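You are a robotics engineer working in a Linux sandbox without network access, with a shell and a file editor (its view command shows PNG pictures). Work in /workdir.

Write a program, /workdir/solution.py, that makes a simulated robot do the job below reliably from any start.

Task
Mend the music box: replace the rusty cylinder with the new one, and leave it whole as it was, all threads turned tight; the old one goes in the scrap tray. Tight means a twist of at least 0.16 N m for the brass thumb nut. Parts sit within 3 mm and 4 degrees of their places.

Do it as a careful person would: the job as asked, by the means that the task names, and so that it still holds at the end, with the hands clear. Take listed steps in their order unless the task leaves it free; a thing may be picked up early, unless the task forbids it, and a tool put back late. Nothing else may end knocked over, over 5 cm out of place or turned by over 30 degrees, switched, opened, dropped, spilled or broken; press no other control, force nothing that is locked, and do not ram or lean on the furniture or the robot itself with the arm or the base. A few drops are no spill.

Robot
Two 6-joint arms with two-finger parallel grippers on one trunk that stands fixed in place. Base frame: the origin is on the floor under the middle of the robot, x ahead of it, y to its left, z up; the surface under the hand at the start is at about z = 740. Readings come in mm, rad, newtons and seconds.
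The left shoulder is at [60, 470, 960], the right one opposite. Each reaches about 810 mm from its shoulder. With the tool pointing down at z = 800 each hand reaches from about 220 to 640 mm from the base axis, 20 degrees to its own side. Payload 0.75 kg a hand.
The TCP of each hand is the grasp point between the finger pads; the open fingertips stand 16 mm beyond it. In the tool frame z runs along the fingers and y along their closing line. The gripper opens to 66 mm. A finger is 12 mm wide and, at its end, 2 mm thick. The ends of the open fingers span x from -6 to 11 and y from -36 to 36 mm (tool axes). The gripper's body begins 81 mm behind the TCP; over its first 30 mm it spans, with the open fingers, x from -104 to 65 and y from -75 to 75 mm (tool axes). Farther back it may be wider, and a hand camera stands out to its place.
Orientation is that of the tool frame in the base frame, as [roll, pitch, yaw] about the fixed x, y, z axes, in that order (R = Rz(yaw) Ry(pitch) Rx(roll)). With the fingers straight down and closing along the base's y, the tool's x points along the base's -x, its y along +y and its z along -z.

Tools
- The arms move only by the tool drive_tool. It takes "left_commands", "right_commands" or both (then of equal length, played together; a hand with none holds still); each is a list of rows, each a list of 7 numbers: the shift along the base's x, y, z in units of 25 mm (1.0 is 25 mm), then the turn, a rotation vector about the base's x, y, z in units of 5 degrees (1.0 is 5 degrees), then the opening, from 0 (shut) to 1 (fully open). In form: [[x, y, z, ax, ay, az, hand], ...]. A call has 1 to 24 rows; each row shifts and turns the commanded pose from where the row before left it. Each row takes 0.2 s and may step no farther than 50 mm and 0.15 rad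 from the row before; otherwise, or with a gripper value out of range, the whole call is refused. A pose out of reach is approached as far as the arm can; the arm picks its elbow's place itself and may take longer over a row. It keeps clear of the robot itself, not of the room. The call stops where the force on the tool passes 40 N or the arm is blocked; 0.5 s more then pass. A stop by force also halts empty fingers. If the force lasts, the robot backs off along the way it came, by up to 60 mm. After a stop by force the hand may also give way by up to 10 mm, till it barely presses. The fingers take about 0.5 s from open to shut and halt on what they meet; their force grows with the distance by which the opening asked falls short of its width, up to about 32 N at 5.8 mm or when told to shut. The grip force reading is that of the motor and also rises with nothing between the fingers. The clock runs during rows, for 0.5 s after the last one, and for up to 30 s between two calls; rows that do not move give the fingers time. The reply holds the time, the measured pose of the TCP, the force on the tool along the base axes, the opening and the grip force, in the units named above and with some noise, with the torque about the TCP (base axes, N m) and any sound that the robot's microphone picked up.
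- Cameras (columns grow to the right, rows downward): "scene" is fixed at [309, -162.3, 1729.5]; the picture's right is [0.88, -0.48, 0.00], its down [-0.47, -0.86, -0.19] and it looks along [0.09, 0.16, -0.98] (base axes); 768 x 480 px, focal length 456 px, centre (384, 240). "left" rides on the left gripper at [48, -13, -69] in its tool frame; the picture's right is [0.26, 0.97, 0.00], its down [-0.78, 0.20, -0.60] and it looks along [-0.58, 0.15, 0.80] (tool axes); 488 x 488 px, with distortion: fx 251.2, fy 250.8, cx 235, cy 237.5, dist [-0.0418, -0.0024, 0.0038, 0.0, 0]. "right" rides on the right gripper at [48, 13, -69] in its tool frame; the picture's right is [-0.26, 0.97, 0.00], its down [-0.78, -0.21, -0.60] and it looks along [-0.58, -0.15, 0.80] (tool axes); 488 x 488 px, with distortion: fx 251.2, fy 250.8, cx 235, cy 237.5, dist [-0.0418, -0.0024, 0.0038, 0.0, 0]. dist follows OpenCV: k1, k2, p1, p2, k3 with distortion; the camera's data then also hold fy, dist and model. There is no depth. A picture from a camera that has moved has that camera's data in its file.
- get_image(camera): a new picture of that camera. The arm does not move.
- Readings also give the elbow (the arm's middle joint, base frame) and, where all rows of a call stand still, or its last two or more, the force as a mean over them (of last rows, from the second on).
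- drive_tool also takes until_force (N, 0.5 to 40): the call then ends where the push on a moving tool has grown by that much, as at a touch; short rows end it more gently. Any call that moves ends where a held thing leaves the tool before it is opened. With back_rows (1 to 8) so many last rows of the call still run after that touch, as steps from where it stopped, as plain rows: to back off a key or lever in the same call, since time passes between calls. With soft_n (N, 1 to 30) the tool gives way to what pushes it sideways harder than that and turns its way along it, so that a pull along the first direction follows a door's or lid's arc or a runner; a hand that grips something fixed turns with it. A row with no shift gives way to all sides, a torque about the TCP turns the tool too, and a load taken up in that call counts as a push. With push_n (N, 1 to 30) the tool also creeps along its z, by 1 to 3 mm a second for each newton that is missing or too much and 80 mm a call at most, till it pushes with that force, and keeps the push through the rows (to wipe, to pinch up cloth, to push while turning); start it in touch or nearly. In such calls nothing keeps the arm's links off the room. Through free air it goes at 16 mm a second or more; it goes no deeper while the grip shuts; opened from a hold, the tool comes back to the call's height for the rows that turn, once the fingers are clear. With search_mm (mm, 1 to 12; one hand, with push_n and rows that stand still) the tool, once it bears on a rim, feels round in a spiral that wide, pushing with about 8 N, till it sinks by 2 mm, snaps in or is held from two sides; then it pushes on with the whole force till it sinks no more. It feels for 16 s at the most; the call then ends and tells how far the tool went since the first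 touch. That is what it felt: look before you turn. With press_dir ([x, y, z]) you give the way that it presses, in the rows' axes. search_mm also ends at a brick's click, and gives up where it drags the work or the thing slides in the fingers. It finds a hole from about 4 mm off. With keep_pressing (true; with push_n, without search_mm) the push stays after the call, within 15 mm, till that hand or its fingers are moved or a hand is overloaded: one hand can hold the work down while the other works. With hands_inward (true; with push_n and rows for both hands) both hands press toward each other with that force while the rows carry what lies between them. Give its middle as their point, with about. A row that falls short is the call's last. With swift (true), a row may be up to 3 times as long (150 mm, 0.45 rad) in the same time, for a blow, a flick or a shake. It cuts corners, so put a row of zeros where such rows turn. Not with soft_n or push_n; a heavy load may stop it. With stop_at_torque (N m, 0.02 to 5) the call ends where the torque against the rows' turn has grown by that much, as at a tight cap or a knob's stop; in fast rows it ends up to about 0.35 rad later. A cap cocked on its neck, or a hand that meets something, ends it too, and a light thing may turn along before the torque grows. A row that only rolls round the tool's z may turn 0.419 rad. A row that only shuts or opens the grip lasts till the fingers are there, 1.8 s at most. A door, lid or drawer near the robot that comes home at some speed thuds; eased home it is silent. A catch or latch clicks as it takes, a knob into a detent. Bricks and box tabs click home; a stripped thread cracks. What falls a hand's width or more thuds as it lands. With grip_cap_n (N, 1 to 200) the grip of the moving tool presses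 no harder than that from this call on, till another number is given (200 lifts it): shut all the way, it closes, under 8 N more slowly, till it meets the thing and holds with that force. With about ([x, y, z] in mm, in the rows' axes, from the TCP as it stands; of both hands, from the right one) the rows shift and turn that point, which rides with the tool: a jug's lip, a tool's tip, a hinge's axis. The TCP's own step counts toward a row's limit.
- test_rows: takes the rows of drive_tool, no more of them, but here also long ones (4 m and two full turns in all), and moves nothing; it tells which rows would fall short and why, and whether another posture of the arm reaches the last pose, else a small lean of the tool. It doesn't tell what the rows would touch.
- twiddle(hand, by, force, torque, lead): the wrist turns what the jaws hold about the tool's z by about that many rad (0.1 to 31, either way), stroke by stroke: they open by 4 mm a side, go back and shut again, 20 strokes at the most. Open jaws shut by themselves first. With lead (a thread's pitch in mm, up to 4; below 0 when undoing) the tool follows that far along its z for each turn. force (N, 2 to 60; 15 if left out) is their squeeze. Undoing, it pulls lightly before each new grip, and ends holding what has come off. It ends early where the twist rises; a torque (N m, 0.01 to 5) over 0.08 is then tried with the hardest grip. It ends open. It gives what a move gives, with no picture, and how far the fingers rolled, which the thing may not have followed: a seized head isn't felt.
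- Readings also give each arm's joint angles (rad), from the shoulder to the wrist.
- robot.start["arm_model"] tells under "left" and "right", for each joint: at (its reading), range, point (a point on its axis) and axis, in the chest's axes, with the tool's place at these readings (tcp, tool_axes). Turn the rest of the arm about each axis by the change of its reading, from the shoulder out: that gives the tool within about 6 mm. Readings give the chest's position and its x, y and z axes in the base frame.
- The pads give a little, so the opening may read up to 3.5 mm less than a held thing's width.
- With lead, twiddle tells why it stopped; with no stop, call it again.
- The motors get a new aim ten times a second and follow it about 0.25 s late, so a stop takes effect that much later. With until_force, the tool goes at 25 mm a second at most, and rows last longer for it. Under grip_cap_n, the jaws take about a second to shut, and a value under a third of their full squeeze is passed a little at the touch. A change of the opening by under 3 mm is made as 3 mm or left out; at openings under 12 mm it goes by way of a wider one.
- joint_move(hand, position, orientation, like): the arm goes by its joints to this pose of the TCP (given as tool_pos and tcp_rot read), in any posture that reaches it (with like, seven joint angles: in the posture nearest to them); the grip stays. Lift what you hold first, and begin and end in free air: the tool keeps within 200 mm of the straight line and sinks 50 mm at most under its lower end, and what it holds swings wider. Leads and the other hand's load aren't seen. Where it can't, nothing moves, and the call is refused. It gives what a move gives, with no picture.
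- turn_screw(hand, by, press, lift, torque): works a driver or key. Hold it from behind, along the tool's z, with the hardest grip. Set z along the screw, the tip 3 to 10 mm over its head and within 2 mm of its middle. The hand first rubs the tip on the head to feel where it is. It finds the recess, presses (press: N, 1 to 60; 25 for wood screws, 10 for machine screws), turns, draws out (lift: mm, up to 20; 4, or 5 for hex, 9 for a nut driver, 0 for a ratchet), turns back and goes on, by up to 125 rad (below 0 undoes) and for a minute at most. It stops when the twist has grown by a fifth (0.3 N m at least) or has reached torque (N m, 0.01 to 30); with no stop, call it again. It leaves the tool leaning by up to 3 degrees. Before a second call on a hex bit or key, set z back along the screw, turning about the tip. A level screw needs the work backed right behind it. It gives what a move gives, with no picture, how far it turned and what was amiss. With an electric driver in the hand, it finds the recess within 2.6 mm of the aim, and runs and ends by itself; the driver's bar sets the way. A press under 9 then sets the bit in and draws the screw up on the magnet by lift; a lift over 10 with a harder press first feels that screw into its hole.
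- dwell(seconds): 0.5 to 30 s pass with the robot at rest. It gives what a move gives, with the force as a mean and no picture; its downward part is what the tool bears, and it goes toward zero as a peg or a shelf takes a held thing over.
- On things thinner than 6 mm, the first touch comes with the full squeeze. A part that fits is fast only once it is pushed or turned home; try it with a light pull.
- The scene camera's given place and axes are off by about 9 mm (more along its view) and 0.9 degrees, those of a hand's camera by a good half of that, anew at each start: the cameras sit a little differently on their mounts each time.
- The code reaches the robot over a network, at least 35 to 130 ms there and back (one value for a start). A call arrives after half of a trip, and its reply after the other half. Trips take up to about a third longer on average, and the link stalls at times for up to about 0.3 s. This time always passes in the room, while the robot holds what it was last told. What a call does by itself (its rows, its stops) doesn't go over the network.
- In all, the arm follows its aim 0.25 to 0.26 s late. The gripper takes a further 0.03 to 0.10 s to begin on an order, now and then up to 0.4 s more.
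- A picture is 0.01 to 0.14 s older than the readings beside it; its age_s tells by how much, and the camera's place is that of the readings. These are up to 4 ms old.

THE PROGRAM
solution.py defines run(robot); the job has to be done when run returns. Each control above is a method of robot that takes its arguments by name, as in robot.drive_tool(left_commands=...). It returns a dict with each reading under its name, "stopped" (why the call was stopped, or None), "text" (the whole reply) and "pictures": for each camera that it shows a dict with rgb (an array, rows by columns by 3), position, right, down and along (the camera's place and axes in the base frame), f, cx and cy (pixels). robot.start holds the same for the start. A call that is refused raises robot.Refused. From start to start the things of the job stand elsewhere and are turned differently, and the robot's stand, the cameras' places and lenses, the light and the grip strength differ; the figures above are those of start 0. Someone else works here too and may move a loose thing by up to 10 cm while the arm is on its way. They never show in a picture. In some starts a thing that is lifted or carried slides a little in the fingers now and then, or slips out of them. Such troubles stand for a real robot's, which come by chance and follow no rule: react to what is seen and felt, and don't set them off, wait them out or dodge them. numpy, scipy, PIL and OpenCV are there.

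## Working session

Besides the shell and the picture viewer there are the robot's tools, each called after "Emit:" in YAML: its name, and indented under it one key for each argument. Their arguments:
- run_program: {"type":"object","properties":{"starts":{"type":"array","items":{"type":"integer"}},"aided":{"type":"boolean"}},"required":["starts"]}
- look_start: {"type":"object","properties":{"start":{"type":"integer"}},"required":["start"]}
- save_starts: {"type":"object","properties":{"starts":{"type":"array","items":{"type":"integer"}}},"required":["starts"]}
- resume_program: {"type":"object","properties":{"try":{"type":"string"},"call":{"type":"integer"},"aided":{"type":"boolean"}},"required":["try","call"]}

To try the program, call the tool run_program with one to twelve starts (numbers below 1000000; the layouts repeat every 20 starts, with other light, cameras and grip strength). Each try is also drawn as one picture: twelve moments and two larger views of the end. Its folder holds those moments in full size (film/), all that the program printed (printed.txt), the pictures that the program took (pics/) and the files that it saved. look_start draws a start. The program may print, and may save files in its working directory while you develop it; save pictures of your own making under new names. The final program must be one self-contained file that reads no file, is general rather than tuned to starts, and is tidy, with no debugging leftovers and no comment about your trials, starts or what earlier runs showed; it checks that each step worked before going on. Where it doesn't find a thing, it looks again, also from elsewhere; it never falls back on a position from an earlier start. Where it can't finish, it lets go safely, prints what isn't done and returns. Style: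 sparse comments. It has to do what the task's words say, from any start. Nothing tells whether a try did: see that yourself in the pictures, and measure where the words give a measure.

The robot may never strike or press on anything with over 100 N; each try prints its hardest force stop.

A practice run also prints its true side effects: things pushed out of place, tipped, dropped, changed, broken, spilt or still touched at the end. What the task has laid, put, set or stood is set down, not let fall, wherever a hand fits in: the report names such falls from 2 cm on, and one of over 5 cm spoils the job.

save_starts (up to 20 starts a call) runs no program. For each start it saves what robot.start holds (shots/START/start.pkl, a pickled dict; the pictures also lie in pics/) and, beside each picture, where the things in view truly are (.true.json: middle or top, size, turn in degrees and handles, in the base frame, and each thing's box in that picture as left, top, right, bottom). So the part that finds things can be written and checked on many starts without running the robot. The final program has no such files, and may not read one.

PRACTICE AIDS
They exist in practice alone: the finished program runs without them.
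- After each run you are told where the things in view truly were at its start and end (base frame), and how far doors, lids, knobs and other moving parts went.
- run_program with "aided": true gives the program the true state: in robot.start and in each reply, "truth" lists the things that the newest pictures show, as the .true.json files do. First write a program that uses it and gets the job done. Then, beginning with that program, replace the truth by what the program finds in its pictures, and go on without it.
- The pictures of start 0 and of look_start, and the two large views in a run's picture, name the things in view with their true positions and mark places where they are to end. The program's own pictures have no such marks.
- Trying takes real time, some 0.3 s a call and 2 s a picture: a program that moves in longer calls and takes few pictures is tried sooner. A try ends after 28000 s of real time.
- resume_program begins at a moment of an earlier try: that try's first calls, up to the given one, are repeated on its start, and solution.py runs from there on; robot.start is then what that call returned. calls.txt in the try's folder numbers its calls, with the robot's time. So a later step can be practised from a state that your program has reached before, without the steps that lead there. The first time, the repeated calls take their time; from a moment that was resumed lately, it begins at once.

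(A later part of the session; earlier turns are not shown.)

```bash
cd /workdir && cat src/a_base.py src/b_arm.py
```

```text
import functools
import itertools

import cv2
import numpy as np
from scipy.spatial import ConvexHull, cKDTree
from scipy.spatial.transform import Rotation

TABLE_Z, MAT_Z = 740.0, 746.0
MAT_CENTRE = np.array([0.0, 10.0, MAT_Z])
MAT_HALF = np.array([180.0, 430.0])
PITCH = 20.0
FULL_OPEN = 66.0
JOINTS = [0, 1, 3, 4, 5, 6]
UP = np.array([0.0, 0.0, 1.0])
FINGER = [(-2, 0, 16), (9, 0, 16), (-2, 3, 16), (9, 3, 16), (-10, 0, -20), (11, 0, -5), (12.5, 10, -5),
          (-12, 4, -50), (18, 3, -50), (18, 32, -45), (-12, 32, -45)]
KNUCKLE = list(itertools.product((-12, 19), (4, 60), (-33, -57))) + [(25, 4, -45), (25, 60, -45)]


class Failed(Exception):
    """A step could not be done."""


def rot(v):
    return cv2.Rodrigues(np.asarray(v, float))[0]


def rotvec(R):
    return Rotation.from_matrix(R).as_rotvec()


def unit(v):
    v = np.asarray(v, float)
    return v / np.maximum(np.linalg.norm(v, axis=-1, keepdims=True), 1e-12)


def wrap(a, period=2 * np.pi):
    return (a + period / 2) % period - period / 2


def nearest_rotation(M):
    u, _, vt = np.linalg.svd(np.asarray(M, float))
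    return u @ vt


class Pose:
    def __init__(self, p=(0, 0, 0), R=None):
        self.p = np.array(p, float)
        self.R = np.eye(3) if R is None else np.array(R, float)

    def __mul__(self, other):
        return Pose(self(other.p), self.R @ other.R)

    def __call__(self, points):
        return np.asarray(points, float) @ self.R.T + self.p

    def inv(self):
        return Pose(-self.p @ self.R, self.R.T)

    def moved(self, d):
        """Shifted by d[:3] and turned about its origin by d[3:], in the outer axes."""
        return Pose(self.p + d[:3], rot(d[3:]) @ self.R if len(d) > 3 else self.R)

    def raised(self, dz):
        return Pose(self.p + dz * UP, self.R)

    def minus(self, other):
        return np.r_[self.p - other.p, rotvec(self.R @ other.R.T)]

    @property
    def yaw(self):
        return np.arctan2(self.R[1, 0], self.R[0, 0])

    @property
    def tilt(self):
        return np.arccos(np.clip(self.R[2, 2], -1, 1))


def flat(x, y, z, yaw=0.0):
    return Pose((x, y, z), rot(yaw * UP))


def hand_down(p, heading, lean=0.0):
    """Tool pose with the camera looking along heading; lean swings the fingers that way."""
    return Pose(p, rot(heading * UP) @ rot([0, -lean, 0]) @ np.diag([-1.0, 1.0, -1.0]))


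def off_mat(points):
    """How far points lie outside the board's border; below zero on the board."""
    return (np.abs(np.asarray(points)[..., :2] - MAT_CENTRE[:2]) - MAT_HALF).max(-1)


def ground(point):
    return TABLE_Z if off_mat(point) > 0 else MAT_Z


def finger_corners(opening):
    return [(np.array(part, float) + [0, opening / 2, 0]) * [1, side, 1]
            for side in (1, -1) for part in (FINGER, KNUCKLE)]


class View:
    """A picture with its lens and the camera's pose."""

    def __init__(self, picture):
        self.rgb = np.asarray(picture['rgb'], np.uint8)
        self.f = np.array([picture['f'], picture.get('fy', picture['f'])], float)
        self.c = np.array([picture['cx'], picture['cy']], float)
        self.dist = np.array(picture.get('dist', np.zeros(5)), float)
        axes = np.array([picture['right'], picture['down'], picture['along']], float).T
        self.given = self.pose = Pose(picture['position'], nearest_rotation(axes))
        self.smooth = cv2.GaussianBlur(self.rgb.astype(np.float32), (0, 0), 0.8)
        self.light = cv2.GaussianBlur(self.smooth.mean(2), (0, 0), 6) + 20
        self.free = np.ones(self.rgb.shape[:2], bool)
        self.tool, self.opening = None, FULL_OPEN

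    def mask_fingers(self):
        mask = np.zeros(self.free.shape, np.uint8)
        for corners in finger_corners(self.opening):
            uv = self.project(self.tool((corners[:, None] + corners).reshape(-1, 3) / 2))
            cv2.fillConvexPoly(mask, cv2.convexHull(uv.astype(np.int32)), 1)
        self.free = cv2.dilate(mask, np.ones((7, 7), np.uint8)) == 0

    def project(self, points):
        q = (np.asarray(points, float) - self.pose.p) @ self.pose.R
        xy = q[..., :2] / np.maximum(q[..., 2:], 1e-3)
        x, y = xy[..., 0], xy[..., 1]
        r2 = np.minimum(x * x + y * y, 4.0)
        k1, k2, p1, p2, k3 = self.dist
        g = 1 + r2 * (k1 + r2 * (k2 + r2 * k3))
        u = x * g + 2 * p1 * x * y + p2 * (r2 + 2 * x * x)
        v = y * g + p1 * (r2 + 2 * y * y) + 2 * p2 * x * y
        return np.clip(np.stack([u, v], -1) * self.f + self.c, -1e4, 1e4)

    def rays(self, uv):
        """Rays through pixels, in the camera's axes."""
        uv = np.asarray(uv, float)
        K = np.array([[self.f[0], 0, self.c[0]], [0, self.f[1], self.c[1]], [0, 0, 1]])
        n = cv2.undistortPointsIter(uv.reshape(-1, 1, 2), K, self.dist, None, None, (3, 20, 1e-8))
        return np.concatenate([n.reshape(uv.shape), np.ones(uv.shape[:-1] + (1,))], -1)

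    def on_level(self, uv, z):
        d = self.rays(uv) @ self.pose.R.T
        return self.pose.p + d * ((z - self.pose.p[2]) / np.minimum(d[..., 2], -1e-3))[..., None]

    def contains(self, uv, margin=3):
        return np.all((uv >= margin) & (uv < np.array(self.free.shape[::-1]) - margin), axis=-1)

    def sees(self, uv):
        h, w = self.free.shape
        return self.contains(uv) & self.free[np.clip(uv[..., 1], 0, h - 1).astype(int),
                                             np.clip(uv[..., 0], 0, w - 1).astype(int)]

    def sample(self, uv, image=None):
        image = self.smooth if image is None else image
        m = uv.reshape(-1, uv.shape[-2], 2).astype(np.float32)
        out = cv2.remap(image, m[..., 0], m[..., 1], cv2.INTER_LINEAR, borderMode=cv2.BORDER_REPLICATE)
        return out.reshape(uv.shape[:-1] + image.shape[2:])


def is_blue(c):
    r, g, b = c[..., 0], c[..., 1], c[..., 2]
    return (b > 1.2 * r + 2) & (b > 1.12 * g) & (g > 0.98 * r) & (b > 25)


def grid_points(view):
    """Points on the mat's printed lines: rays and normals of the planes through the lines."""
    f = view.rgb.astype(np.float32)
    g = cv2.GaussianBlur(np.log(f[..., :2].mean(2) + 12), (0, 0), 1.3)
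    gx, gy = cv2.Sobel(g, -1, 1, 0) / 8, cv2.Sobel(g, -1, 0, 1) / 8
    xx, yy, xy = cv2.Sobel(g, -1, 2, 0) / 4, cv2.Sobel(g, -1, 0, 2) / 4, cv2.Sobel(g, -1, 1, 1) / 4
    root = np.hypot((xx - yy) / 2, xy)
    across, along = root - (xx + yy) / 2, np.abs((xx + yy) / 2 + root)
    angle = 0.5 * np.arctan2(-2 * xy, yy - xx)
    nx, ny = np.cos(angle), np.sin(angle)
    t = (gx * nx + gy * ny) / np.maximum(across, 1e-9)
    blue = is_blue(cv2.GaussianBlur(f, (0, 0), 1.5)) & view.free
    blue = cv2.erode(blue.astype(np.uint8), np.ones((5, 5), np.uint8), borderValue=0) > 0
    if blue.sum() < 500:
        return np.zeros((0, 3)), np.zeros((0, 3))
    ok = blue & (across > 3 * np.median(along[blue])) & (along < 0.6 * across)
    ok &= (np.abs(t * nx) <= 0.55) & (np.abs(t * ny) <= 0.55)
    field = np.dstack([np.cos(2 * angle), np.sin(2 * angle), np.ones_like(g)]) * (ok * across)[..., None]
    field = cv2.GaussianBlur(field, (0, 0), 2.5)
    ok &= np.hypot(field[..., 0], field[..., 1]) > 0.75 * field[..., 2]
    _, labels, stats, _ = cv2.connectedComponentsWithStats(ok.astype(np.uint8))
    v, u = np.nonzero(ok & (stats[labels, 4] >= 5))
    if len(u) < 10:
        return np.zeros((0, 3)), np.zeros((0, 3))
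    a = 0.5 * np.arctan2(field[v, u, 1], field[v, u, 0])
    uv = np.c_[u + (t * nx)[v, u], v + (t * ny)[v, u]]
    rays = view.rays(uv)
    return rays, unit(np.cross(rays, view.rays(uv + np.c_[-np.sin(a), np.cos(a)])))


def search_grid(rays, normals, guess):
    """Coarse camera pose from the lines' directions and spacing, nearest to the guess."""
    R = guess.R
    keep = unit(rays @ R.T)[:, 2] < -0.35
    rays, normals = rays[keep], normals[keep]
    rows = np.arange(len(rays))
    for scale in (0.2, 0.15, 0.1, 0.07, 0.05, 0.04, 0.04, 0.04):
        N = normals @ R.T
        k = (np.abs(N[:, 1]) < np.abs(N[:, 0])).astype(int)
        e, J = N[rows, k], np.cross(N, np.eye(3)[k])
        w = 1 / (1 + (e / scale) ** 2) ** 2
        R = rot(-np.linalg.solve(J.T @ (J * w[:, None]) + np.eye(3), J.T @ (w * e))) @ R
    D = unit(rays @ R.T)
    slope, w = D[rows, 1 - k] / -D[:, 2], D[:, 2] ** 4 * (np.abs(e) < 0.12)
    heights = guess.p[2] - MAT_Z + np.arange(-35, 35, 0.5)
    Z = np.array([np.exp(2j * np.pi * heights[:, None] * slope[k != j] / PITCH) @ w[k != j] for j in (0, 1)])
    i = np.abs(Z).sum(0).argmax()
    xy = guess.p[:2] + wrap(-np.angle(Z[:, i]) * PITCH / (2 * np.pi) - guess.p[:2], PITCH)
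    return Pose((*xy, heights[i] + MAT_Z), R)


def fit_grid(rays, normals, pose, prior, prior_info, focal):
    """Refines a camera pose on the grid; gives it with its information and the inliers."""
    N = normals @ pose.R.T
    keep = (unit(rays @ pose.R.T)[:, 2] < -0.3) & (np.abs(N[:, :2]).min(1) < 0.15)
    rays, k = rays[keep], (np.abs(N[keep, 1]) > np.abs(N[keep, 0])).astype(int)
    if len(rays) < 60:
        return pose, np.zeros((6, 6)), 0, 0.0
    rows = np.arange(len(rays))
    for scale in (6, 4, 3, 2, 1.5, 1, 0.7, 0.5, 0.5, 0.5):
        D, h = rays @ pose.R.T, pose.p[2] - MAT_Z
        line = np.round((pose.p[k] - h * D[rows, k] / D[:, 2]) / PITCH) * PITCH
        N = np.zeros((len(rays), 3))
        N[rows, k], N[:, 2] = h, line - pose.p[k]
        gain = focal / np.linalg.norm((N @ pose.R)[:, :2], axis=1)
        e = (N * D).sum(1) * gain
        J = np.c_[np.zeros((len(rays), 2)), D[rows, k], np.cross(D, N)]
        J[rows, k] = -D[:, 2]
        J *= gain[:, None]
        spacing = -PITCH * D[:, 2] * gain
        w = 0.25 * (spacing > 6) / (1 + (e / np.clip(spacing / 6, 0.3, scale)) ** 2) ** 2
        info, pull = J.T @ (J * w[:, None]), J.T @ (w * e)
        pose = pose.moved(-np.linalg.solve(info + prior_info, pull + prior_info @ pose.minus(prior)))
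    inliers = np.abs(e) < 0.8
    return pose.moved(-np.linalg.solve(info + 0.02 * prior_info, pull)), info, inliers.sum(), inliers.mean()


def mat_offset(view):
    """Whole grid steps by which to shift a view so that the board's border fits, and how much of it shows."""
    steps = PITCH * np.array(list(itertools.product(range(-10, 11), range(-18, 19), [0])))
    counts = np.zeros((2, len(steps)))
    for axis, side in itertools.product((0, 1), (-1, 1)):
        out, half = side * np.eye(3)[axis], MAT_HALF[1 - axis]
        border = (MAT_CENTRE + out * MAT_HALF[axis]
                  + np.arange(15 - half, half - 10, 10)[:, None] * np.eye(3)[1 - axis]) - steps[:, None]
        uv = [view.project(border + gap * out) for gap in (-6, 7)]
        inner, outer = [view.sample(a) + 1 for a in uv]
        redder = outer[..., 0] / outer[..., 2] > np.maximum(1.6 * inner[..., 0] / inner[..., 2], 1.05)
        steep = unit(border - view.pose.p)[..., 2] < -0.45
        counts[axis] += (view.sees(uv[0]) & view.sees(uv[1]) & steep & is_blue(inner) & redder).sum(1)
    best = np.sqrt(counts).sum(0).argmax()
    return steps[best], 10 * counts[:, best].min()
CAMERA_MOUNT = {
    'left': Pose((47.5, -12.8, -70.0), nearest_rotation(
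        [[0.255, -0.776, -0.577], [0.967, 0.205, 0.152], [0.0, -0.596, 0.803]])),
    'right': Pose((47.5, 12.8, -69.2), nearest_rotation(
        [[-0.256, -0.776, -0.576], [0.967, -0.205, -0.154], [0.001, -0.596, 0.803]])),
}
# Errors of an arm: joint zeros, foot, camera mount, sag, and a remainder that depends on the posture.
ERROR_SD = np.r_[0.015, 0.01, 0.01, 0.06, 0.03, 0.04, 8, 8, 4, 0.004, 0.006, 0.02,
                 5, 5, 5, 0.007, 0.007, 0.007, 0.005, 0.005, 0.5, 0.5, 0.4, 0.0015, 0.0015, 0.001]
FRICTION_BAND = np.array([3.2, 12.0, 9.0, 2.0, 3.5, 3.0]) * 1e-3
DROOP = np.array([0, -14.0, -8.0, 0, 0, 0]) * 1e-3
LEAST_STEP = np.array([1.0, 3.0, 3.0, 1.5, 1.5, 1.5]) * 1e-3
# Outlines of an open finger's end: the tip's edge, the pad's front edge, the back.
FINGER_FAR = [((0, 0, 15.25), (7.5, 0, 15.25)), ((-2.45, 0, 13), (-9.7, 0, -20)), ((8.4, 2.5, 13), (12.1, 10, -5))]
FINGER_NEAR = [((0, 0, 14.45), (7.5, 0, 14.1)), ((-1.6, 0, 13), (-4.15, 0, -20)), ((8.6, 2.5, 13), (12.35, 10, -5))]


class Arm:
    def __init__(self, cell, name):
        self.cell, self.name = cell, name
        start = cell.reading
        model = start['arm_model'][name]
        chest = Pose(start['chest position'], nearest_rotation(np.array(start['chest axes']).T))
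        self.zero = np.array(model['at'])[JOINTS]
        self.limits = np.array(model['range'])[JOINTS]
        self.points = chest(np.array(model['point'])[JOINTS])
        self.axes = unit(np.array(model['axis'])[JOINTS]) @ chest.R.T
        self.home = chest * Pose(model['tcp'], nearest_rotation(np.array(model['tool_axes']).T))
        self.errors, self.cov = np.zeros(26), np.diag(ERROR_SD ** 2)
        self.q = self.zero.copy()
        self.bias = np.zeros(6)
        self.read()
        self.q_seen, self.slack = self.q.copy(), np.zeros(6)
        self.grip = 1.0
        self.aim_R = np.diag([-1.0, 1, -1])

    def get(self, what):
        return self.cell.reading[f'{self.name}_{what}']

    @property
    def opening(self):
        return float(self.get('opening'))

    @property
    def force(self):
        return self.cell.base.R @ self.get('force')

    def read(self):
        self.read_pose = Pose(self.get('tool_pos'), Rotation.from_euler('xyz', self.get('tcp_rot')).as_matrix())
        self.q = self.solve(self.read_pose.moved(self.bias), np.array(self.get('joint angles'))[JOINTS], self.chain)

    def chain(self, q):
        """Nominal tool pose in the base frame, and its Jacobian."""
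        link, axes, points = Pose(), [], []
        for axis, point, angle in zip(self.axes, self.points, q - self.zero):
            axes.append(link.R @ axis)
            points.append(link(point))
            R = rot(axis * angle)
            link = link * Pose(point - R @ point, R)
        tool, axes = link * self.home, np.array(axes)
        return tool, np.vstack([np.cross(axes, tool.p - np.array(points)).T, axes.T])

    def true_chain(self, q, errors=None):
        """True tool pose in the mat's frame, and its Jacobian."""
        x = self.errors if errors is None else errors
        lever = self.chain(q)[1][2] / 400
        tool, J = self.chain(q + x[:6] + np.r_[0, x[18:20] * lever[1:3], 0, 0, 0])
        foot = Pose(self.points[1])
        frame = self.cell.base * foot.moved(x[6:12]) * foot.inv()
        return (frame * tool).moved(x[20:]), np.vstack([frame.R @ J[:3], frame.R @ J[3:]])

    def mount(self, errors=None):
        return CAMERA_MOUNT[self.name].moved((self.errors if errors is None else errors)[12:18])

    @property
    def pose(self):
        return self.true_chain(self.q)[0]

    @property
    def foot(self):
        return self.cell.base(self.points[1] + self.errors[6:9])[:2]

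    def stretch(self, pose):
        """How far the wrist is from the shoulder with the tool at this pose."""
        return np.linalg.norm(pose((0, 0, -200)) - self.cell.base(self.points[1] + self.errors[6:9]))

    def bearing(self, point):
        return np.arctan2(*(point[:2] - self.foot)[::-1])

    def solve(self, pose, q, chain):
        q = q.copy()
        for _ in range(40):
            tool, J = chain(q)
            e = pose.minus(tool)
            if np.abs(e * [1, 1, 1, 200, 200, 200]).max() < 0.005:
                break
            W = np.array([1, 1, 1, 200, 200, 200])[:, None] * J
            step = np.linalg.solve(W.T @ W + 20 * np.eye(6), W.T @ (e * [1, 1, 1, 200, 200, 200]))
            q += step / max(1.0, np.abs(step).max() / 0.4)
            q[2] = max(q[2], 0.1)
        return q

    def joints_for(self, pose):
        """Joint readings that bring the true tool to this pose, or None if out of reach."""
        if self.stretch(pose) > 600:
            return None
        turn = (-1 if self.name == 'left' else 1) * wrap(self.bearing(pose.p) - self.cell.base.yaw)
        seed = np.array([turn, 0.5, 1.5, 0.0, 1.1, turn])
        tool, J = self.true_chain(seed)
        seed[5] += wrap(pose.yaw - tool.yaw) * np.sign(J[5, 5])
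        q = self.solve(pose, seed, self.true_chain)
        q[5] = wrap(q[5])
        miss = pose.minus(self.true_chain(q)[0])
        inside = np.all(q > self.limits[:, 0] + 0.06) and np.all(q < self.limits[:, 1] - 0.06)
        return q if inside and q[2] > 0.4 and np.linalg.norm(miss[:3]) < 0.5 else None

    def call(self, method, **arguments):
        self.cell.reading = getattr(self.cell.robot, method)(**arguments)
        self.read()
        return self.cell.reading

    def drive(self, rows, **options):
        for row in rows:
            self.aim_R = rot(np.radians(5) * np.array(row[3:])) @ self.aim_R
        rows = [[float(v) for v in row] + [float(self.grip)] for row in rows]
        return self.call('drive_tool', **{f'{self.name}_commands': rows}, **options)

    def rest(self, rows=2, **options):
        return self.drive(np.zeros((rows, 6)), **options)

    def follow(self, path, loaded=False, **options):
        """Plays commanded poses (base frame); tells why it stopped, if it did.

        A joint trails its command by its friction, so the command is known from the joint and its slack."""
        before, q_aim = self.q.copy(), self.q + DROOP + self.slack
        aim = self.chain(q_aim)[0]
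        path = split_steps(aim, path)
        for i in range(0, len(path), 24):
            part, last = path[i:i + 24], self.q.copy()
            rows = [b.minus(a) / np.r_[[25.0] * 3, [np.radians(5)] * 3] for a, b in zip([aim] + part, part)]
            stopped = self.drive(rows, **options)['stopped']
            if stopped:
                self.slack = np.zeros(6)
                return stopped
            aim = part[-1]
        lag = self.solve(aim, self.q, self.chain) - self.q - DROOP
        moved = self.q - (last if len(path) % 24 > 3 else before)
        self.slack = lag if loaded else np.where(np.abs(moved) > 2 * LEAST_STEP, FRICTION_BAND * np.sign(moved),
                                                 np.clip(lag, -FRICTION_BAND, FRICTION_BAND))
        return None

    def nudge(self, d):
        """Shifts and turns the command by d, on top of whatever it leads the tool by."""
        aim, step = self.q + DROOP + self.slack, self.solve(self.pose.moved(d), self.q, self.true_chain) - self.q
        n = int(np.linalg.norm(d[:3]) / 6) + 1
        return self.follow([self.chain(aim + step * (i + 1) / n)[0] for i in range(n)], loaded=True)

    def relax(self):
        """Takes the command back to where the tool is, so that it presses on nothing."""
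        self.follow([self.chain(self.q + DROOP)[0]], loaded=True)

    def steer(self, goal, step=25.0, turn=0.13, **options):
        """Goes straight to these joint readings, leading each joint by its friction."""
        change = goal - self.q
        lead = DROOP + FRICTION_BAND * np.sign(change) * (np.abs(change) > LEAST_STEP / 2)
        a, b = self.chain(self.q)[0], self.chain(goal)[0]
        sweep = np.linalg.norm(b.minus(a)[3:]) if abs(change[5]) < 2 else np.abs(change[[0, 4, 5]]).sum()
        n = int(np.ceil(max(np.linalg.norm(b.p - a.p) / step, sweep / turn, 1)))
        pace = np.r_[0.4, np.ones(n - 1), 0.5, 0.15] if n > 2 else np.ones(n)
        path = []
        for t in np.cumsum(pace) / pace.sum():
            between = self.q + t * change
            q = self.solve(Pose(a.p + t * (b.p - a.p), self.chain(between)[0].R), between, self.chain)
            path.append(self.chain(q + lead)[0])
        return self.follow(path, **options)

    def move(self, pose, **options):
        goal = self.joints_for(pose)
        if goal is None:
            raise Failed(f'the {self.name} hand cannot reach {np.round(pose.p)}')
        return self.steer(goal, **options)

    def roll(self, angle, step=0.4, **options):
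        """Turns the tool about its own axis, counterclockwise as seen from behind it."""
        n = int(np.ceil(abs(angle) / step))
        row = np.r_[0, 0, 0, -self.aim_R[:, 2] * angle / n / np.radians(5)]
        for i in range(0, n, 24):
            stopped = self.drive([row] * min(n - i, 24), **options)['stopped']
            if stopped:
                break
        self.slack[5] = FRICTION_BAND[5] * np.sign(angle)
        return stopped

    def set_grip(self, width, **options):
        self.grip = float(np.clip(width / FULL_OPEN, 0, 1))
        self.rest(1, **options)

    def absorb(self, H, residual, noise):
        gain = self.cov @ H.T @ np.linalg.inv(H @ self.cov @ H.T + noise)
        self.errors += gain @ residual
        self.cov -= gain @ H @ self.cov
        self.cov = (self.cov + self.cov.T) / 2

    def camera(self, q, errors=None):
        return self.true_chain(q, errors)[0] * self.mount(errors)

    def camera_slopes(self, q):
        pose = self.camera(q)
        return np.array([self.camera(q, self.errors + 1e-3 * s).minus(pose) for s in np.diag(ERROR_SD)]).T / (
            1e-3 * ERROR_SD)

    def snap(self):
        view = View(self.cell.robot.get_image(camera=self.name)['pictures'][self.name])
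        tool = view.given * CAMERA_MOUNT[self.name].inv()
        view.q = self.solve(tool, self.q, self.chain)
        view.tool, view.opening = tool * CAMERA_MOUNT[self.name] * self.mount().inv(), self.opening
        view.mask_fingers()
        self.bias += 0.3 * (tool.minus(self.read_pose) - self.bias)
        self.q = view.q.copy()
        return view

    def forget(self, q):
        """Lets the part of the errors that depends on the posture fade, as the arm has moved."""
        keep = np.exp(-np.linalg.norm(q - self.q_seen) / 0.6 - 0.03)
        fade = np.r_[np.ones(20), np.full(6, keep)]
        self.errors *= fade
        self.cov = self.cov * np.outer(fade, fade) + np.diag((1 - fade ** 2) * ERROR_SD ** 2)
        self.cov[[6, 7, 11], [6, 7, 11]] += np.array([0.05, 0.05, 1e-4]) ** 2
        self.q_seen = q

    def learn(self, view, measured, info):
        noise = np.linalg.inv(info + 1e-9 * np.eye(6)) + np.diag([0.1, 0.1, 0.1, 4e-4, 4e-4, 4e-4]) ** 2
        errors, cov = self.errors.copy(), self.cov.copy()
        for _ in range(2):
            H = self.camera_slopes(view.q)
            residual = measured.minus(self.camera(view.q)) + H @ (self.errors - errors)
            self.errors, self.cov = errors.copy(), cov.copy()
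            self.absorb(H, residual, noise)

    def look(self):
        """Takes a picture, finds the camera's true pose on the mat's grid, and learns from it."""
        view = self.snap()
        self.forget(view.q)
        guess, H = self.camera(view.q), self.camera_slopes(view.q)
        spread = H @ self.cov @ H.T + np.diag([1.5, 1.5, 1.5, 0.005, 0.005, 0.005]) ** 2
        rays, normals = grid_points(view)
        fit = (guess, None, 0, 0.0)
        if len(rays) > 100:
            fit = fit_grid(rays, normals, guess, guess, np.linalg.inv(spread), view.f[0])
            if fit[3] < 0.8 and len(rays) > 500:
                coarse = search_grid(rays, normals, guess)
                other = fit_grid(rays, normals, coarse, guess, np.linalg.inv(spread) / 25, view.f[0])
                fit = max(fit, other, key=lambda item: item[2])
        measured, info, count, share = fit
        view.on_grid = count > 100 and share > 0.7
        view.stat = (count, share, measured.minus(guess))
        if view.on_grid:
            jump = measured.minus(guess)
            if jump @ np.linalg.solve(H @ self.cov @ H.T + np.linalg.inv(info + 1e-9 * np.eye(6)), jump) > 40:
                self.cov[20:, 20:] += np.diag(jump ** 2)
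            self.learn(view, measured, info)
        view.tool = self.true_chain(view.q)[0]
        view.pose = view.tool * self.mount()
        return view

    def calibrate_mount(self, view, image, least):
        """Finds where the camera sits on the hand from the outlines of the open fingers."""
        grey = np.log(image.mean(2) + 25)
        points, owners = [], []
        for side in (1, -1):
            lines = FINGER_NEAR if (side < 0) == (self.name == 'left') else FINGER_FAR
            for (a, b), n in zip(lines, (8, 24, 20)):
                points.append((np.linspace(a, b, n) + [0, self.opening / 2, 0]) * [1, side, 1])
                owners.append([3, side * (self.opening / 2 + 2), 4])

        def outline(shift):
            view.pose = self.mount().moved(shift)
            uv = [view.project(p) for p in points]
            normals = [unit((a[-1] - a[0])[::-1] * [-1, 1]) for a in uv]
            normals = [n * np.sign(n @ (a.mean(0) - view.project(o))) for n, a, o in zip(normals, uv, owners)]
            return np.vstack(uv), np.vstack([np.tile(n, (len(a), 1)) for n, a in zip(normals, uv)])

        world_pose = view.pose
        uv, normals = outline(np.zeros(3))
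        slopes = np.stack([outline(d)[0] - uv for d in np.eye(3)], -1)
        shifts = np.array(list(itertools.product(np.arange(-15, 15.1, 1.0), repeat=3)))
        moved = uv[::3] + np.einsum('nij,sj->sni', slopes[::3], shifts)
        contrast = view.sample(moved + 2 * normals[::3], grey) - view.sample(moved - 2 * normals[::3], grey)
        shift = shifts[np.clip(contrast, -0.3, 0.3).mean(1).argmax()]
        for reach in (5, 3, 2, 2):
            uv, normals = outline(shift)
            J = np.stack([((outline(shift + d)[0] - uv) * normals).sum(1) for d in np.eye(3)], -1)
            steps = np.arange(-reach, reach + 0.01, 0.25)
            profile = view.sample(uv[:, None] + steps[:, None] * normals[:, None], image).mean(2)
            slope = cv2.GaussianBlur(np.gradient(profile, axis=1), (9, 1), 2)
            e = steps[slope.argmax(1)]
            w = (slope.max(1) > 1) / (1 + (e / (0.3 * reach)) ** 2) ** 2
            shift = shift + np.linalg.solve(J.T @ (J * w[:, None]) + 0.01 * np.eye(3), J.T @ (w * e))
        view.pose = world_pose
        good = (np.abs(e) < 0.8) & (slope.max(1) > 1)
        self.mount_stat = (self.mount().p + shift, good.mean())
        if good.mean() < least or min(good[:52].mean(), good[52:].mean()) < 0.4:
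            return False
        self.absorb(np.eye(26)[12:15], shift, np.diag([0.3, 0.25, 0.4]) ** 2)
        return True


def split_steps(start, path):
    out = []
    for pose in path:
        d = pose.minus(start)
        n = int(np.ceil(max(np.linalg.norm(d[:3]) / 48, np.linalg.norm(d[3:]) / 0.145, 1)))
        out += [start.moved(d * (i + 1) / n) for i in range(n)]
        start = pose
    return out


class Cell:
    """The robot with its two arms, located on the mat. The mat's grid is the world frame."""

    def __init__(self, robot):
        self.robot, self.reading = robot, robot.start
        self.base = Pose((-400, -40, 0))
        self.arms = self.left, self.right = Arm(self, 'left'), Arm(self, 'right')

    def locate(self):
        """Looks at the board with each hand to place the robot on it, and calibrates the hand cameras."""
        views = []
        for arm, side in ((self.left, 1), (self.right, -1)):
            brightest, placed = View(self.robot.start['pictures'][arm.name]).smooth, []
            for n, (x, y, z) in enumerate(((280, 340, 1030), (300, 230, 1040), (260, 400, 1060), (330, 170, 1000),
                                           (330, 300, 980))):
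                arm.move(self.base * hand_down((x, side * y + 40, z), 0, -0.2))
                arm.rest()
                view = arm.snap()
                brightest = np.maximum(brightest, view.smooth)
                placed += [view] if self.place(arm, view) else []
                if n and placed and arm.calibrate_mount(view, brightest, 0.8 if n < 2 else 0.66):
                    break
            else:
                raise Failed(f'the {arm.name} hand does not find the craft board')
            if arm is self.left:
                self.base = self.base.moved(np.r_[(placed[0].pose.p - arm.camera(placed[0].q).p)[:2], 0])
            for view in placed:
                arm.forget(view.q)
                arm.learn(view, view.pose, view.info)
                view.tool = view.pose * arm.mount().inv()
            views += placed
        return views

    def place(self, arm, view):
        """Finds a camera's pose from the board's grid and border alone."""
        rays, normals = grid_points(view)
        if len(rays) < 500:
            return False
        guess = arm.camera(view.q)
        view.pose, view.info, _, share = fit_grid(
            rays, normals, search_grid(rays, normals, guess), guess, np.eye(6) * 1e-3, view.f[0])
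        shift, border = mat_offset(view)
        view.pose = view.pose.moved(shift)
        return share > 0.8 and border > 50 and (arm is self.left or np.abs(view.pose.p - guess.p).max() < 70)
```

```bash
cd /workdir && cat src/c_sight.py src/d_parts.py
```

```text
class Shape:
    """A part in its own axes: convex solids that hide things, and the edges it is known by."""

    def __init__(self):
        self.solids, self.points, self.tangents, self.flanks = [], [], [], []
        self.skin = np.zeros((0, 3))

    def solid(self, corners):
        hull = ConvexHull(corners)
        self.solids.append(np.unique(hull.equations.round(6), axis=0))
        pairs = {tuple(sorted(pair)) for face in hull.simplices for pair in itertools.combinations(face, 2)}
        skin = np.vstack([self.skin] + [np.linspace(a, b, int(np.linalg.norm(b - a) / 5) + 2)
                                        for a, b in hull.points[np.array(sorted(pairs))]])
        self.skin = skin[np.unique(np.round(skin / 2.5), axis=0, return_index=True)[1]]
        return self

    def box(self, xs, ys, zs):
        return self.solid(list(itertools.product(xs, ys, zs)))

    def line(self, a, b, gap=2.0):
        a, b = np.array(a, float), np.array(b, float)
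        n = max(int(np.linalg.norm(b - a) / gap), 2)
        self.points += list(a + (b - a) * ((np.arange(n) + 0.5) / n)[:, None])
        self.tangents += [unit(b - a)] * n
        return self

    def frame(self, xs, ys, z, cut=0.5, gap=2.0):
        for x in xs:
            self.line((x, ys[0] + cut, z), (x, ys[1] - cut, z), gap)
        for y in ys:
            self.line((xs[0] + cut, y, z), (xs[1] - cut, y, z), gap)
        return self

    def block(self, xs, ys, zs, gap=2.0, foot=False):
        self.box(xs, ys, zs).frame(xs, ys, zs[1], gap=gap)
        for x, y in itertools.product(xs, ys):
            self.line((x, y, zs[0] + 0.5), (x, y, zs[1] - 0.5), gap)
        return self.frame(xs, ys, zs[0], gap=gap) if foot else self

    def ring(self, centre, radius, axis=2, gap=1.5):
        out = spokes(axis, max(int(2 * np.pi * radius / gap), 12))
        self.points += list(centre + radius * out)
        self.tangents += list(np.cross(np.eye(3)[axis], out))
        return self

    def drum(self, a, b, radius, ends=(0, 1), gap=1.5):
        a, b = np.array(a, float), np.array(b, float)
        axis = np.abs(b - a).argmax()
        self.solid(np.vstack([a + radius * spokes(axis, 16), b + radius * spokes(axis, 16)]))
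        self.flanks.append((a, b, radius, gap))
        for end in ends:
            self.ring((a, b)[end], radius, axis, gap)
        return self

    def edges(self, eye):
        """Edge points and their directions, as seen from eye."""
        flanks = Shape()
        for a, b, radius, gap in self.flanks:
            axis = unit(b - a)
            out = eye - a - axis * ((eye - a) @ axis)
            k = radius / max(np.linalg.norm(out), 1e-6)
            for side in (1, -1) if k < 0.9 else ():
                d = radius * (k * unit(out) + side * np.sqrt(1 - k * k) * np.cross(axis, unit(out)))
                flanks.line(a + d, b + d, gap)
        return np.array(self.points + flanks.points), np.array(self.tangents + flanks.tangents)

    def hides(self, points, eye, margin=-0.25):
        hidden = np.zeros(len(points), bool)
        for faces in self.solids:
            start = points @ faces[:, :3].T + faces[:, 3] - margin
            rate = (eye - points) @ faces[:, :3].T
            t = -start / np.where(np.abs(rate) < 1e-9, 1e-9, rate)
            hidden |= np.where(rate <= -1e-9, t, 0).max(1) < np.minimum(np.where(rate > -1e-9, t, 1).min(1), 1)
        return hidden

    def distance(self, points):
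        """At most the distance from each point to the shape; below zero inside it."""
        starts = np.cumsum([0] + [len(faces) for faces in self.solids[:-1]])
        faces = np.vstack(self.solids)
        return np.maximum.reduceat(points @ faces[:, :3].T + faces[:, 3], starts, axis=1).min(1)


def clearance(movers, things, enough=40.0):
    """The least gap between two lists of (shape, pose), up to enough."""
    least = enough
    for pair in itertools.product(movers, things):
        for (a, at), (b, where) in (pair, pair[::-1]):
            points = (where.inv() * at)(a.skin)
            points = points[np.all((points > b.skin.min(0) - enough) & (points < b.skin.max(0) + enough), axis=1)]
            if len(points):
                least = min(least, b.distance(points).min())
    return least


def spokes(axis, n):
    a = 2 * np.pi * np.arange(n) / n
    return np.roll(np.c_[np.zeros(n), np.cos(a), np.sin(a)], axis, 1)


@functools.lru_cache(None)
def hand_shape(opening, whole=True):
    shape = Shape()
    for corners in finger_corners(opening):
        shape.solid(corners)
    if whole:
        shape.box((-104, 65), (-75, 75), (-81, -180)).box((25, 75), (-38, 38), (-52, -81))
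    return shape


class Sighting:
    """The visible edges of a part in one view, with the picture's contrast across each."""

    def __init__(self, view, shape, pose, others, reach):
        eye = view.pose.p
        points, tangents = shape.edges(pose.inv()(eye))
        world = pose(points)
        uv = view.project(world)
        keep = view.contains(uv, 4) & (unit(world - eye) @ view.pose.R[:, 2] > 0.45)
        keep[keep] = ~shape.hides(points[keep], pose.inv()(eye))
        fingers = (hand_shape(round(view.opening), False), view.tool, 0.3)
        for other, where, margin in [(s, p, -0.25) for s, p in others] + [fingers]:
            keep[keep] = ~other.hides(where.inv()(world[keep]), where.inv()(eye), margin)
        self.view, self.points, self.uv = view, points[keep], uv[keep]
        along = view.project(pose(self.points + 0.1 * tangents[keep])) - self.uv
        self.normals = unit(along[:, ::-1] * [-1, 1])
        self.steps = np.arange(-reach, reach + 0.01, 0.5)
        self.contrast = np.zeros((len(self.points), len(self.steps)))
        if len(self.points):
            across = self.uv[:, None] + np.arange(-reach - 1.5, reach + 1.51, 0.5)[:, None] * self.normals[:, None]
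            profile = sum(view.sample(across + k * unit(along)[:, None]) for k in (-1.5, 0, 1.5)) / 3
            step = (profile[:, 6:] + profile[:, 5:-1] + profile[:, 4:-2]
                    - profile[:, :-6] - profile[:, 1:-5] - profile[:, 2:-4]) / 3
            across = across[:, 3:-3]
            self.contrast = np.linalg.norm(step, axis=2) / view.sample(across, view.light) * view.contains(across, 1)

    def offsets(self, pose):
        return ((self.view.project(pose(self.points)) - self.uv) * self.normals).sum(1)

    def slopes(self, pose):
        at = self.offsets(pose)
        return np.stack([(self.offsets(pose.moved(d * 1e-3)) - at) * 1e3 for d in np.eye(6)], 1)

    def peaks(self):
        c = self.contrast
        left, mid, right = c[:, :-2], c[:, 1:-1], c[:, 2:]
        is_peak = (mid > left) & (mid >= right) & (mid > 0.06)
        where = self.steps[1:-1] + 0.25 * (left - right) / np.minimum(left - 2 * mid + right, -1e-6)
        return where, is_peak * mid / (mid + 0.15)


class Fit:
    """A part's pose as matched to its edges in some views, with how well it matches."""

    def __init__(self, views, shape, guess, spread, others=(), axes=None):
        """spread: how far the guess may be off, in x, y, z and about them (the given or the outer axes)."""
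        basis = np.kron(np.eye(2), np.eye(3) if axes is None else axes) * np.array(spread, float)
        basis = basis[:, np.array(spread) > 0]
        self.pose, self.share, self.count = guess, 0.0, 0
        x = self.search(views, shape, others, basis)
        for widths in ((2.0, 1.5, 1.2), (1.0, 0.8, 0.8)):
            self.pose = guess.moved(basis @ x)
            seen = [Sighting(view, shape, self.pose, others, 4) for view in views]
            where, strength = [np.vstack(a) for a in zip(*[s.peaks() for s in seen])]
            J, x0 = np.vstack([s.slopes(self.pose) for s in seen]) @ basis, x.copy()
            for width in np.repeat(widths, 3):
                e = where - (J @ (x - x0))[:, None]
                w = strength * np.exp(-0.5 * (e / width) ** 2)
                w /= w.sum(1, keepdims=True) + 0.25
                info = J.T @ (J * w.sum(1)[:, None]) + np.eye(len(x))
                x = x + np.linalg.solve(info, J.T @ (w * e).sum(1) - x)
        self.pose = guess.moved(basis @ x)
        self.hits = (strength * np.exp(-0.5 * (e / 0.8) ** 2)).max(1, initial=0)
        self.count, self.share = len(e), self.hits.sum() / max(len(e), 10)
        self.sd = np.sqrt(np.diag(basis @ np.linalg.inv(info) @ basis.T))

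    def search(self, views, shape, others, basis):
        """Tries poses all over the spread, closing in on the best."""
        seen = [Sighting(view, shape, self.pose, others, 1) for view in views]
        J = np.vstack([s.slopes(self.pose) for s in seen]) @ basis
        n = basis.shape[1]
        if len(J) < 10:
            return np.zeros(n)
        reach = int(np.clip(1.5 * np.linalg.norm(J, axis=1).max(), 4, 60))
        contrast = np.vstack([Sighting(view, shape, self.pose, others, reach).contrast for view in views])
        every = max(len(J) // 250, 1)
        contrast, J = (contrast / (contrast + 0.2))[::every].astype(np.float32), J[::every]
        rng, rows = np.random.default_rng(0), np.arange(len(J))
        xs = np.vstack([np.zeros(n), rng.uniform(-1.2, 1.2, (1500, n))])
        for size in (0.25, 0.12, 0.06, 0.03, 0):
            blurred = cv2.GaussianBlur(contrast, (0, 0), max(size * reach / 2, 1.0), sigmaY=0.01)
            index = np.clip(np.round(2 * (xs @ J.T + reach)).astype(int), 0, 4 * reach)
            score = blurred[rows, index].mean(1) - 0.01 * (xs ** 2).sum(1)
            best = xs[np.argsort(-score)[:20]]
            xs = np.vstack([best, (best + size * rng.normal(size=(30, 20, n)) * 0.7).reshape(-1, n)])
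        return best[0]


def edge_map(views, xs, ys, z):
    """Seen from above at one level: how strong an edge is for each of eight directions."""
    X, Y = np.meshgrid(xs, ys, indexing='ij')
    points = np.dstack([X, Y, np.full_like(X, z)])
    total, weight = np.zeros((8,) + X.shape, np.float32), np.zeros(X.shape, np.float32)
    for view in views:
        uv = view.project(points)
        rays = unit(points - view.pose.p)
        seen = view.sees(uv) & (rays @ view.pose.R[:, 2] > 0.45) & (rays[..., 2] < -0.4)
        image, light = view.sample(uv), view.sample(uv, view.light)
        bare = cv2.erode(is_blue(image).astype(np.uint8), np.ones((3, 3), np.uint8)) > 0
        gx, gy = cv2.Sobel(image, -1, 0, 1) / 4, cv2.Sobel(image, -1, 1, 0) / 4
        r = np.array([np.linalg.norm(gx * np.cos(a) + gy * np.sin(a), axis=2) for a in np.arange(8) * np.pi / 8])
        r = np.maximum(r - 1.5 * np.roll(r, 4, 0), 0) / light * ~bare
        total += np.array([cv2.dilate(m, np.ones((2, 2), np.uint8)) for m in r / (r + 0.12)]) * seen
        weight += seen
    return np.array([cv2.GaussianBlur(m, (0, 0), 0.8) for m in (total + 0.002) / (weight + 0.01)])


def scan(views, shape, rest, low, high, period, count=6):
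    """Likely poses, between two corners on the mat, of a part that lies like rest but for its yaw."""
    cell = 2.0
    eye = rest.inv()(rest.p + 1e4 * UP)
    points, tangents = shape.edges(eye)
    up = rest.R.T @ UP
    keep = (np.abs(tangents @ up) < 0.5) & ~shape.hides(points, eye) & (shape.distance(points + 3 * up) > 0.3)
    every = max(keep.sum() // 90, 1)
    points, tangents = points[keep][::every] @ rest.R.T, tangents[keep][::every] @ rest.R.T
    pad = int(np.linalg.norm(points[:, :2], axis=1).max() / cell) + 2
    xs, ys = [np.arange(a - pad * cell, b + pad * cell, cell) for a, b in zip(low, high)]
    levels = np.round(points[:, 2] / 4)
    maps = {k: edge_map(views, xs, ys, rest.p[2] + points[levels == k, 2].mean()) for k in set(levels)}
    nx, ny = len(xs) - 2 * pad, len(ys) - 2 * pad
    yaws = np.linspace(0, period, max(int(period * pad / 2.5), 1), endpoint=False)
    scores = np.zeros((len(yaws), nx, ny), np.float32)
    for score, yaw in zip(scores, yaws):
        index = pad + np.round(points @ rot(yaw * UP).T / cell).astype(int)
        bins = np.round((np.arctan2(tangents[:, 1], tangents[:, 0]) + yaw) * 8 / np.pi + 4).astype(int) % 8
        for (i, j, _), k, direction in zip(index, levels, bins):
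            score += maps[k][direction, i:i + nx, j:j + ny]
    poses = []
    for _ in range(count):
        k, i, j = np.unravel_index(scores.argmax(), scores.shape)
        poses.append(Pose((xs[i + pad], ys[j + pad], rest.p[2]), rot(yaws[k] * UP) @ rest.R))
        near = np.abs(wrap(yaws - yaws[k], period)) < 0.3
        scores[near, max(i - 5, 0):i + 6, max(j - 5, 0):j + 6] = 0
    return poses
def case_shape():
    s = Shape().block((-118.5, 118.5), (-59.6, 59.6), (0, 37.5), 5).block((-112, 112), (-51.8, 51.8), (39, 45.2), 4)
    s.block((-33, 43), (-44, -2), (67.3, 69.3), 3).block((-33, 43), (-44, -24), (45, 67.3), 3)
    s.drum((-66, -28, 45), (-66, -28, 62), 16, gap=2.5).box((118, 143), (-20, 20), (2, 38))
    for k in (-1, 0, 1):
        s.ring(np.array([5.1 + 27 * k, -34, 69.8]), 3.4)
    for k in (-1, 1):
        s.block(sorted((47 * k, 93.7 * k)), (0.3, 23.7), (45, 72), 3, foot=True)
        s.drum((82 * k, 12, 72), (82 * k, 12, 84), 3, (), 1.0)
    return s


def cover_shape():
    s = Shape().block((-119.1, 119.1), (-59.1, 59.1), (0, 70), 4, foot=True)
    s.solids.clear()
    for k in (-1, 1):
        s.box(sorted((113 * k, 119.1 * k)), (-59.1, 59.1), (0, 70))
        s.box((-119.1, 119.1), sorted((53 * k, 59.1 * k)), (0, 70))
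        s.box(sorted((104 * k, 119.1 * k)), (-59.1, 59.1), (65, 70))
        s.box((-119.1, 119.1), sorted((44 * k, 59.1 * k)), (65, 70))
        s.frame(sorted((16 * k, 104 * k)), (-44, 44), 70, cut=7, gap=3)
    return s.box((-16, 16), (-59.1, 59.1), (65, 70)).drum((0, 0, 84), (0, 0, 91.5), 10, (1,), 1.0)


def bridge_shape():
    s = Shape().block((-53, 53), (-5.7, 5.7), (15.3, 23.5), foot=True)
    for k in (-1, 1):
        s.block(sorted((47.1 * k, 93.9 * k)), (-11.8, 11.8), (0.2, 4.6), foot=True)
        s.block(sorted((47.5 * k, 53 * k)), (-5.7, 5.7), (4.6, 23.5))
        s.ring(np.array([82 * k, 0, 4.8]), 3.5, gap=1.0)
    return s


def nut_shape():
    s = Shape().drum((0, 0, 16), (0, 0, 26), 13.1, (0,), 1.0).drum((0, 0, 0), (0, 0, 16), 7.3, (0,))
    s.solid(np.vstack([12.3 * spokes(2, 16) + 26.9 * UP, 20 * UP]))
    return s.ring(26.9 * UP, 12.3, gap=1.0).ring(26.9 * UP, 3.15, gap=0.6)


def cylinder_shape():
    s = Shape().drum((-33.5, 0, 0), (43.5, 0, 0), 12.8).drum((-45, 0, 0), (-40, 0, 0), 15.4)
    return s.drum((-58.5, 0, 0), (58.5, 0, 0), 3)


def tray_shape():
    s = Shape().box((-90, 90), (-50, 50), (0, 4)).frame((-94.5, 94.5), (-53.9, 53.9), 25, cut=14, gap=4)
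    for out in spokes(2, 24):
        s.points.append(np.sign(out) * (80.5, 39.9, 0) + 14 * out + 25 * UP)
        s.tangents.append(np.cross(UP, out))
    for k in (-1, 1):
        s.box(sorted((92 * k, 94 * k)), (-54, 54), (0, 25)).box((-94, 94), sorted((52 * k, 54 * k)), (0, 25))
    return s


def fittings_shape():
    """The cradles and pegs that are fixed on the board."""
    s = Shape()
    for x, y in itertools.product((-80, -20), (-177, -283)):
        s.box((x - 11.5, x + 11.5), (y - 5, y + 5), (MAT_Z, MAT_Z + 25))
    for y in (-45, 45):
        s.box((-94, -86), (y - 4, y + 4), (MAT_Z, MAT_Z + 9))
    return s


CASE, COVER, BRIDGE, NUT, CYLINDER = case_shape(), cover_shape(), bridge_shape(), nut_shape(), cylinder_shape()
TRAY, FITTINGS = tray_shape(), fittings_shape()
TRUNK = Shape().box((60, 185), (-640, 640), (740, 812))
BACKDROP = Shape().solid([(x, y, z) for x, z in ((190, 740), (325, 1040), (345, 740)) for y in (-270, 270)])
COVER_SEAT, BRIDGE_SEAT, CYLINDER_SEAT = Pose((0, 0, 39)), Pose((0, 12, 72)), Pose((0, 12, 68.3))
NUT_SEATS = [Pose((-82, 12, 77)), Pose((82, 12, 77))]
```

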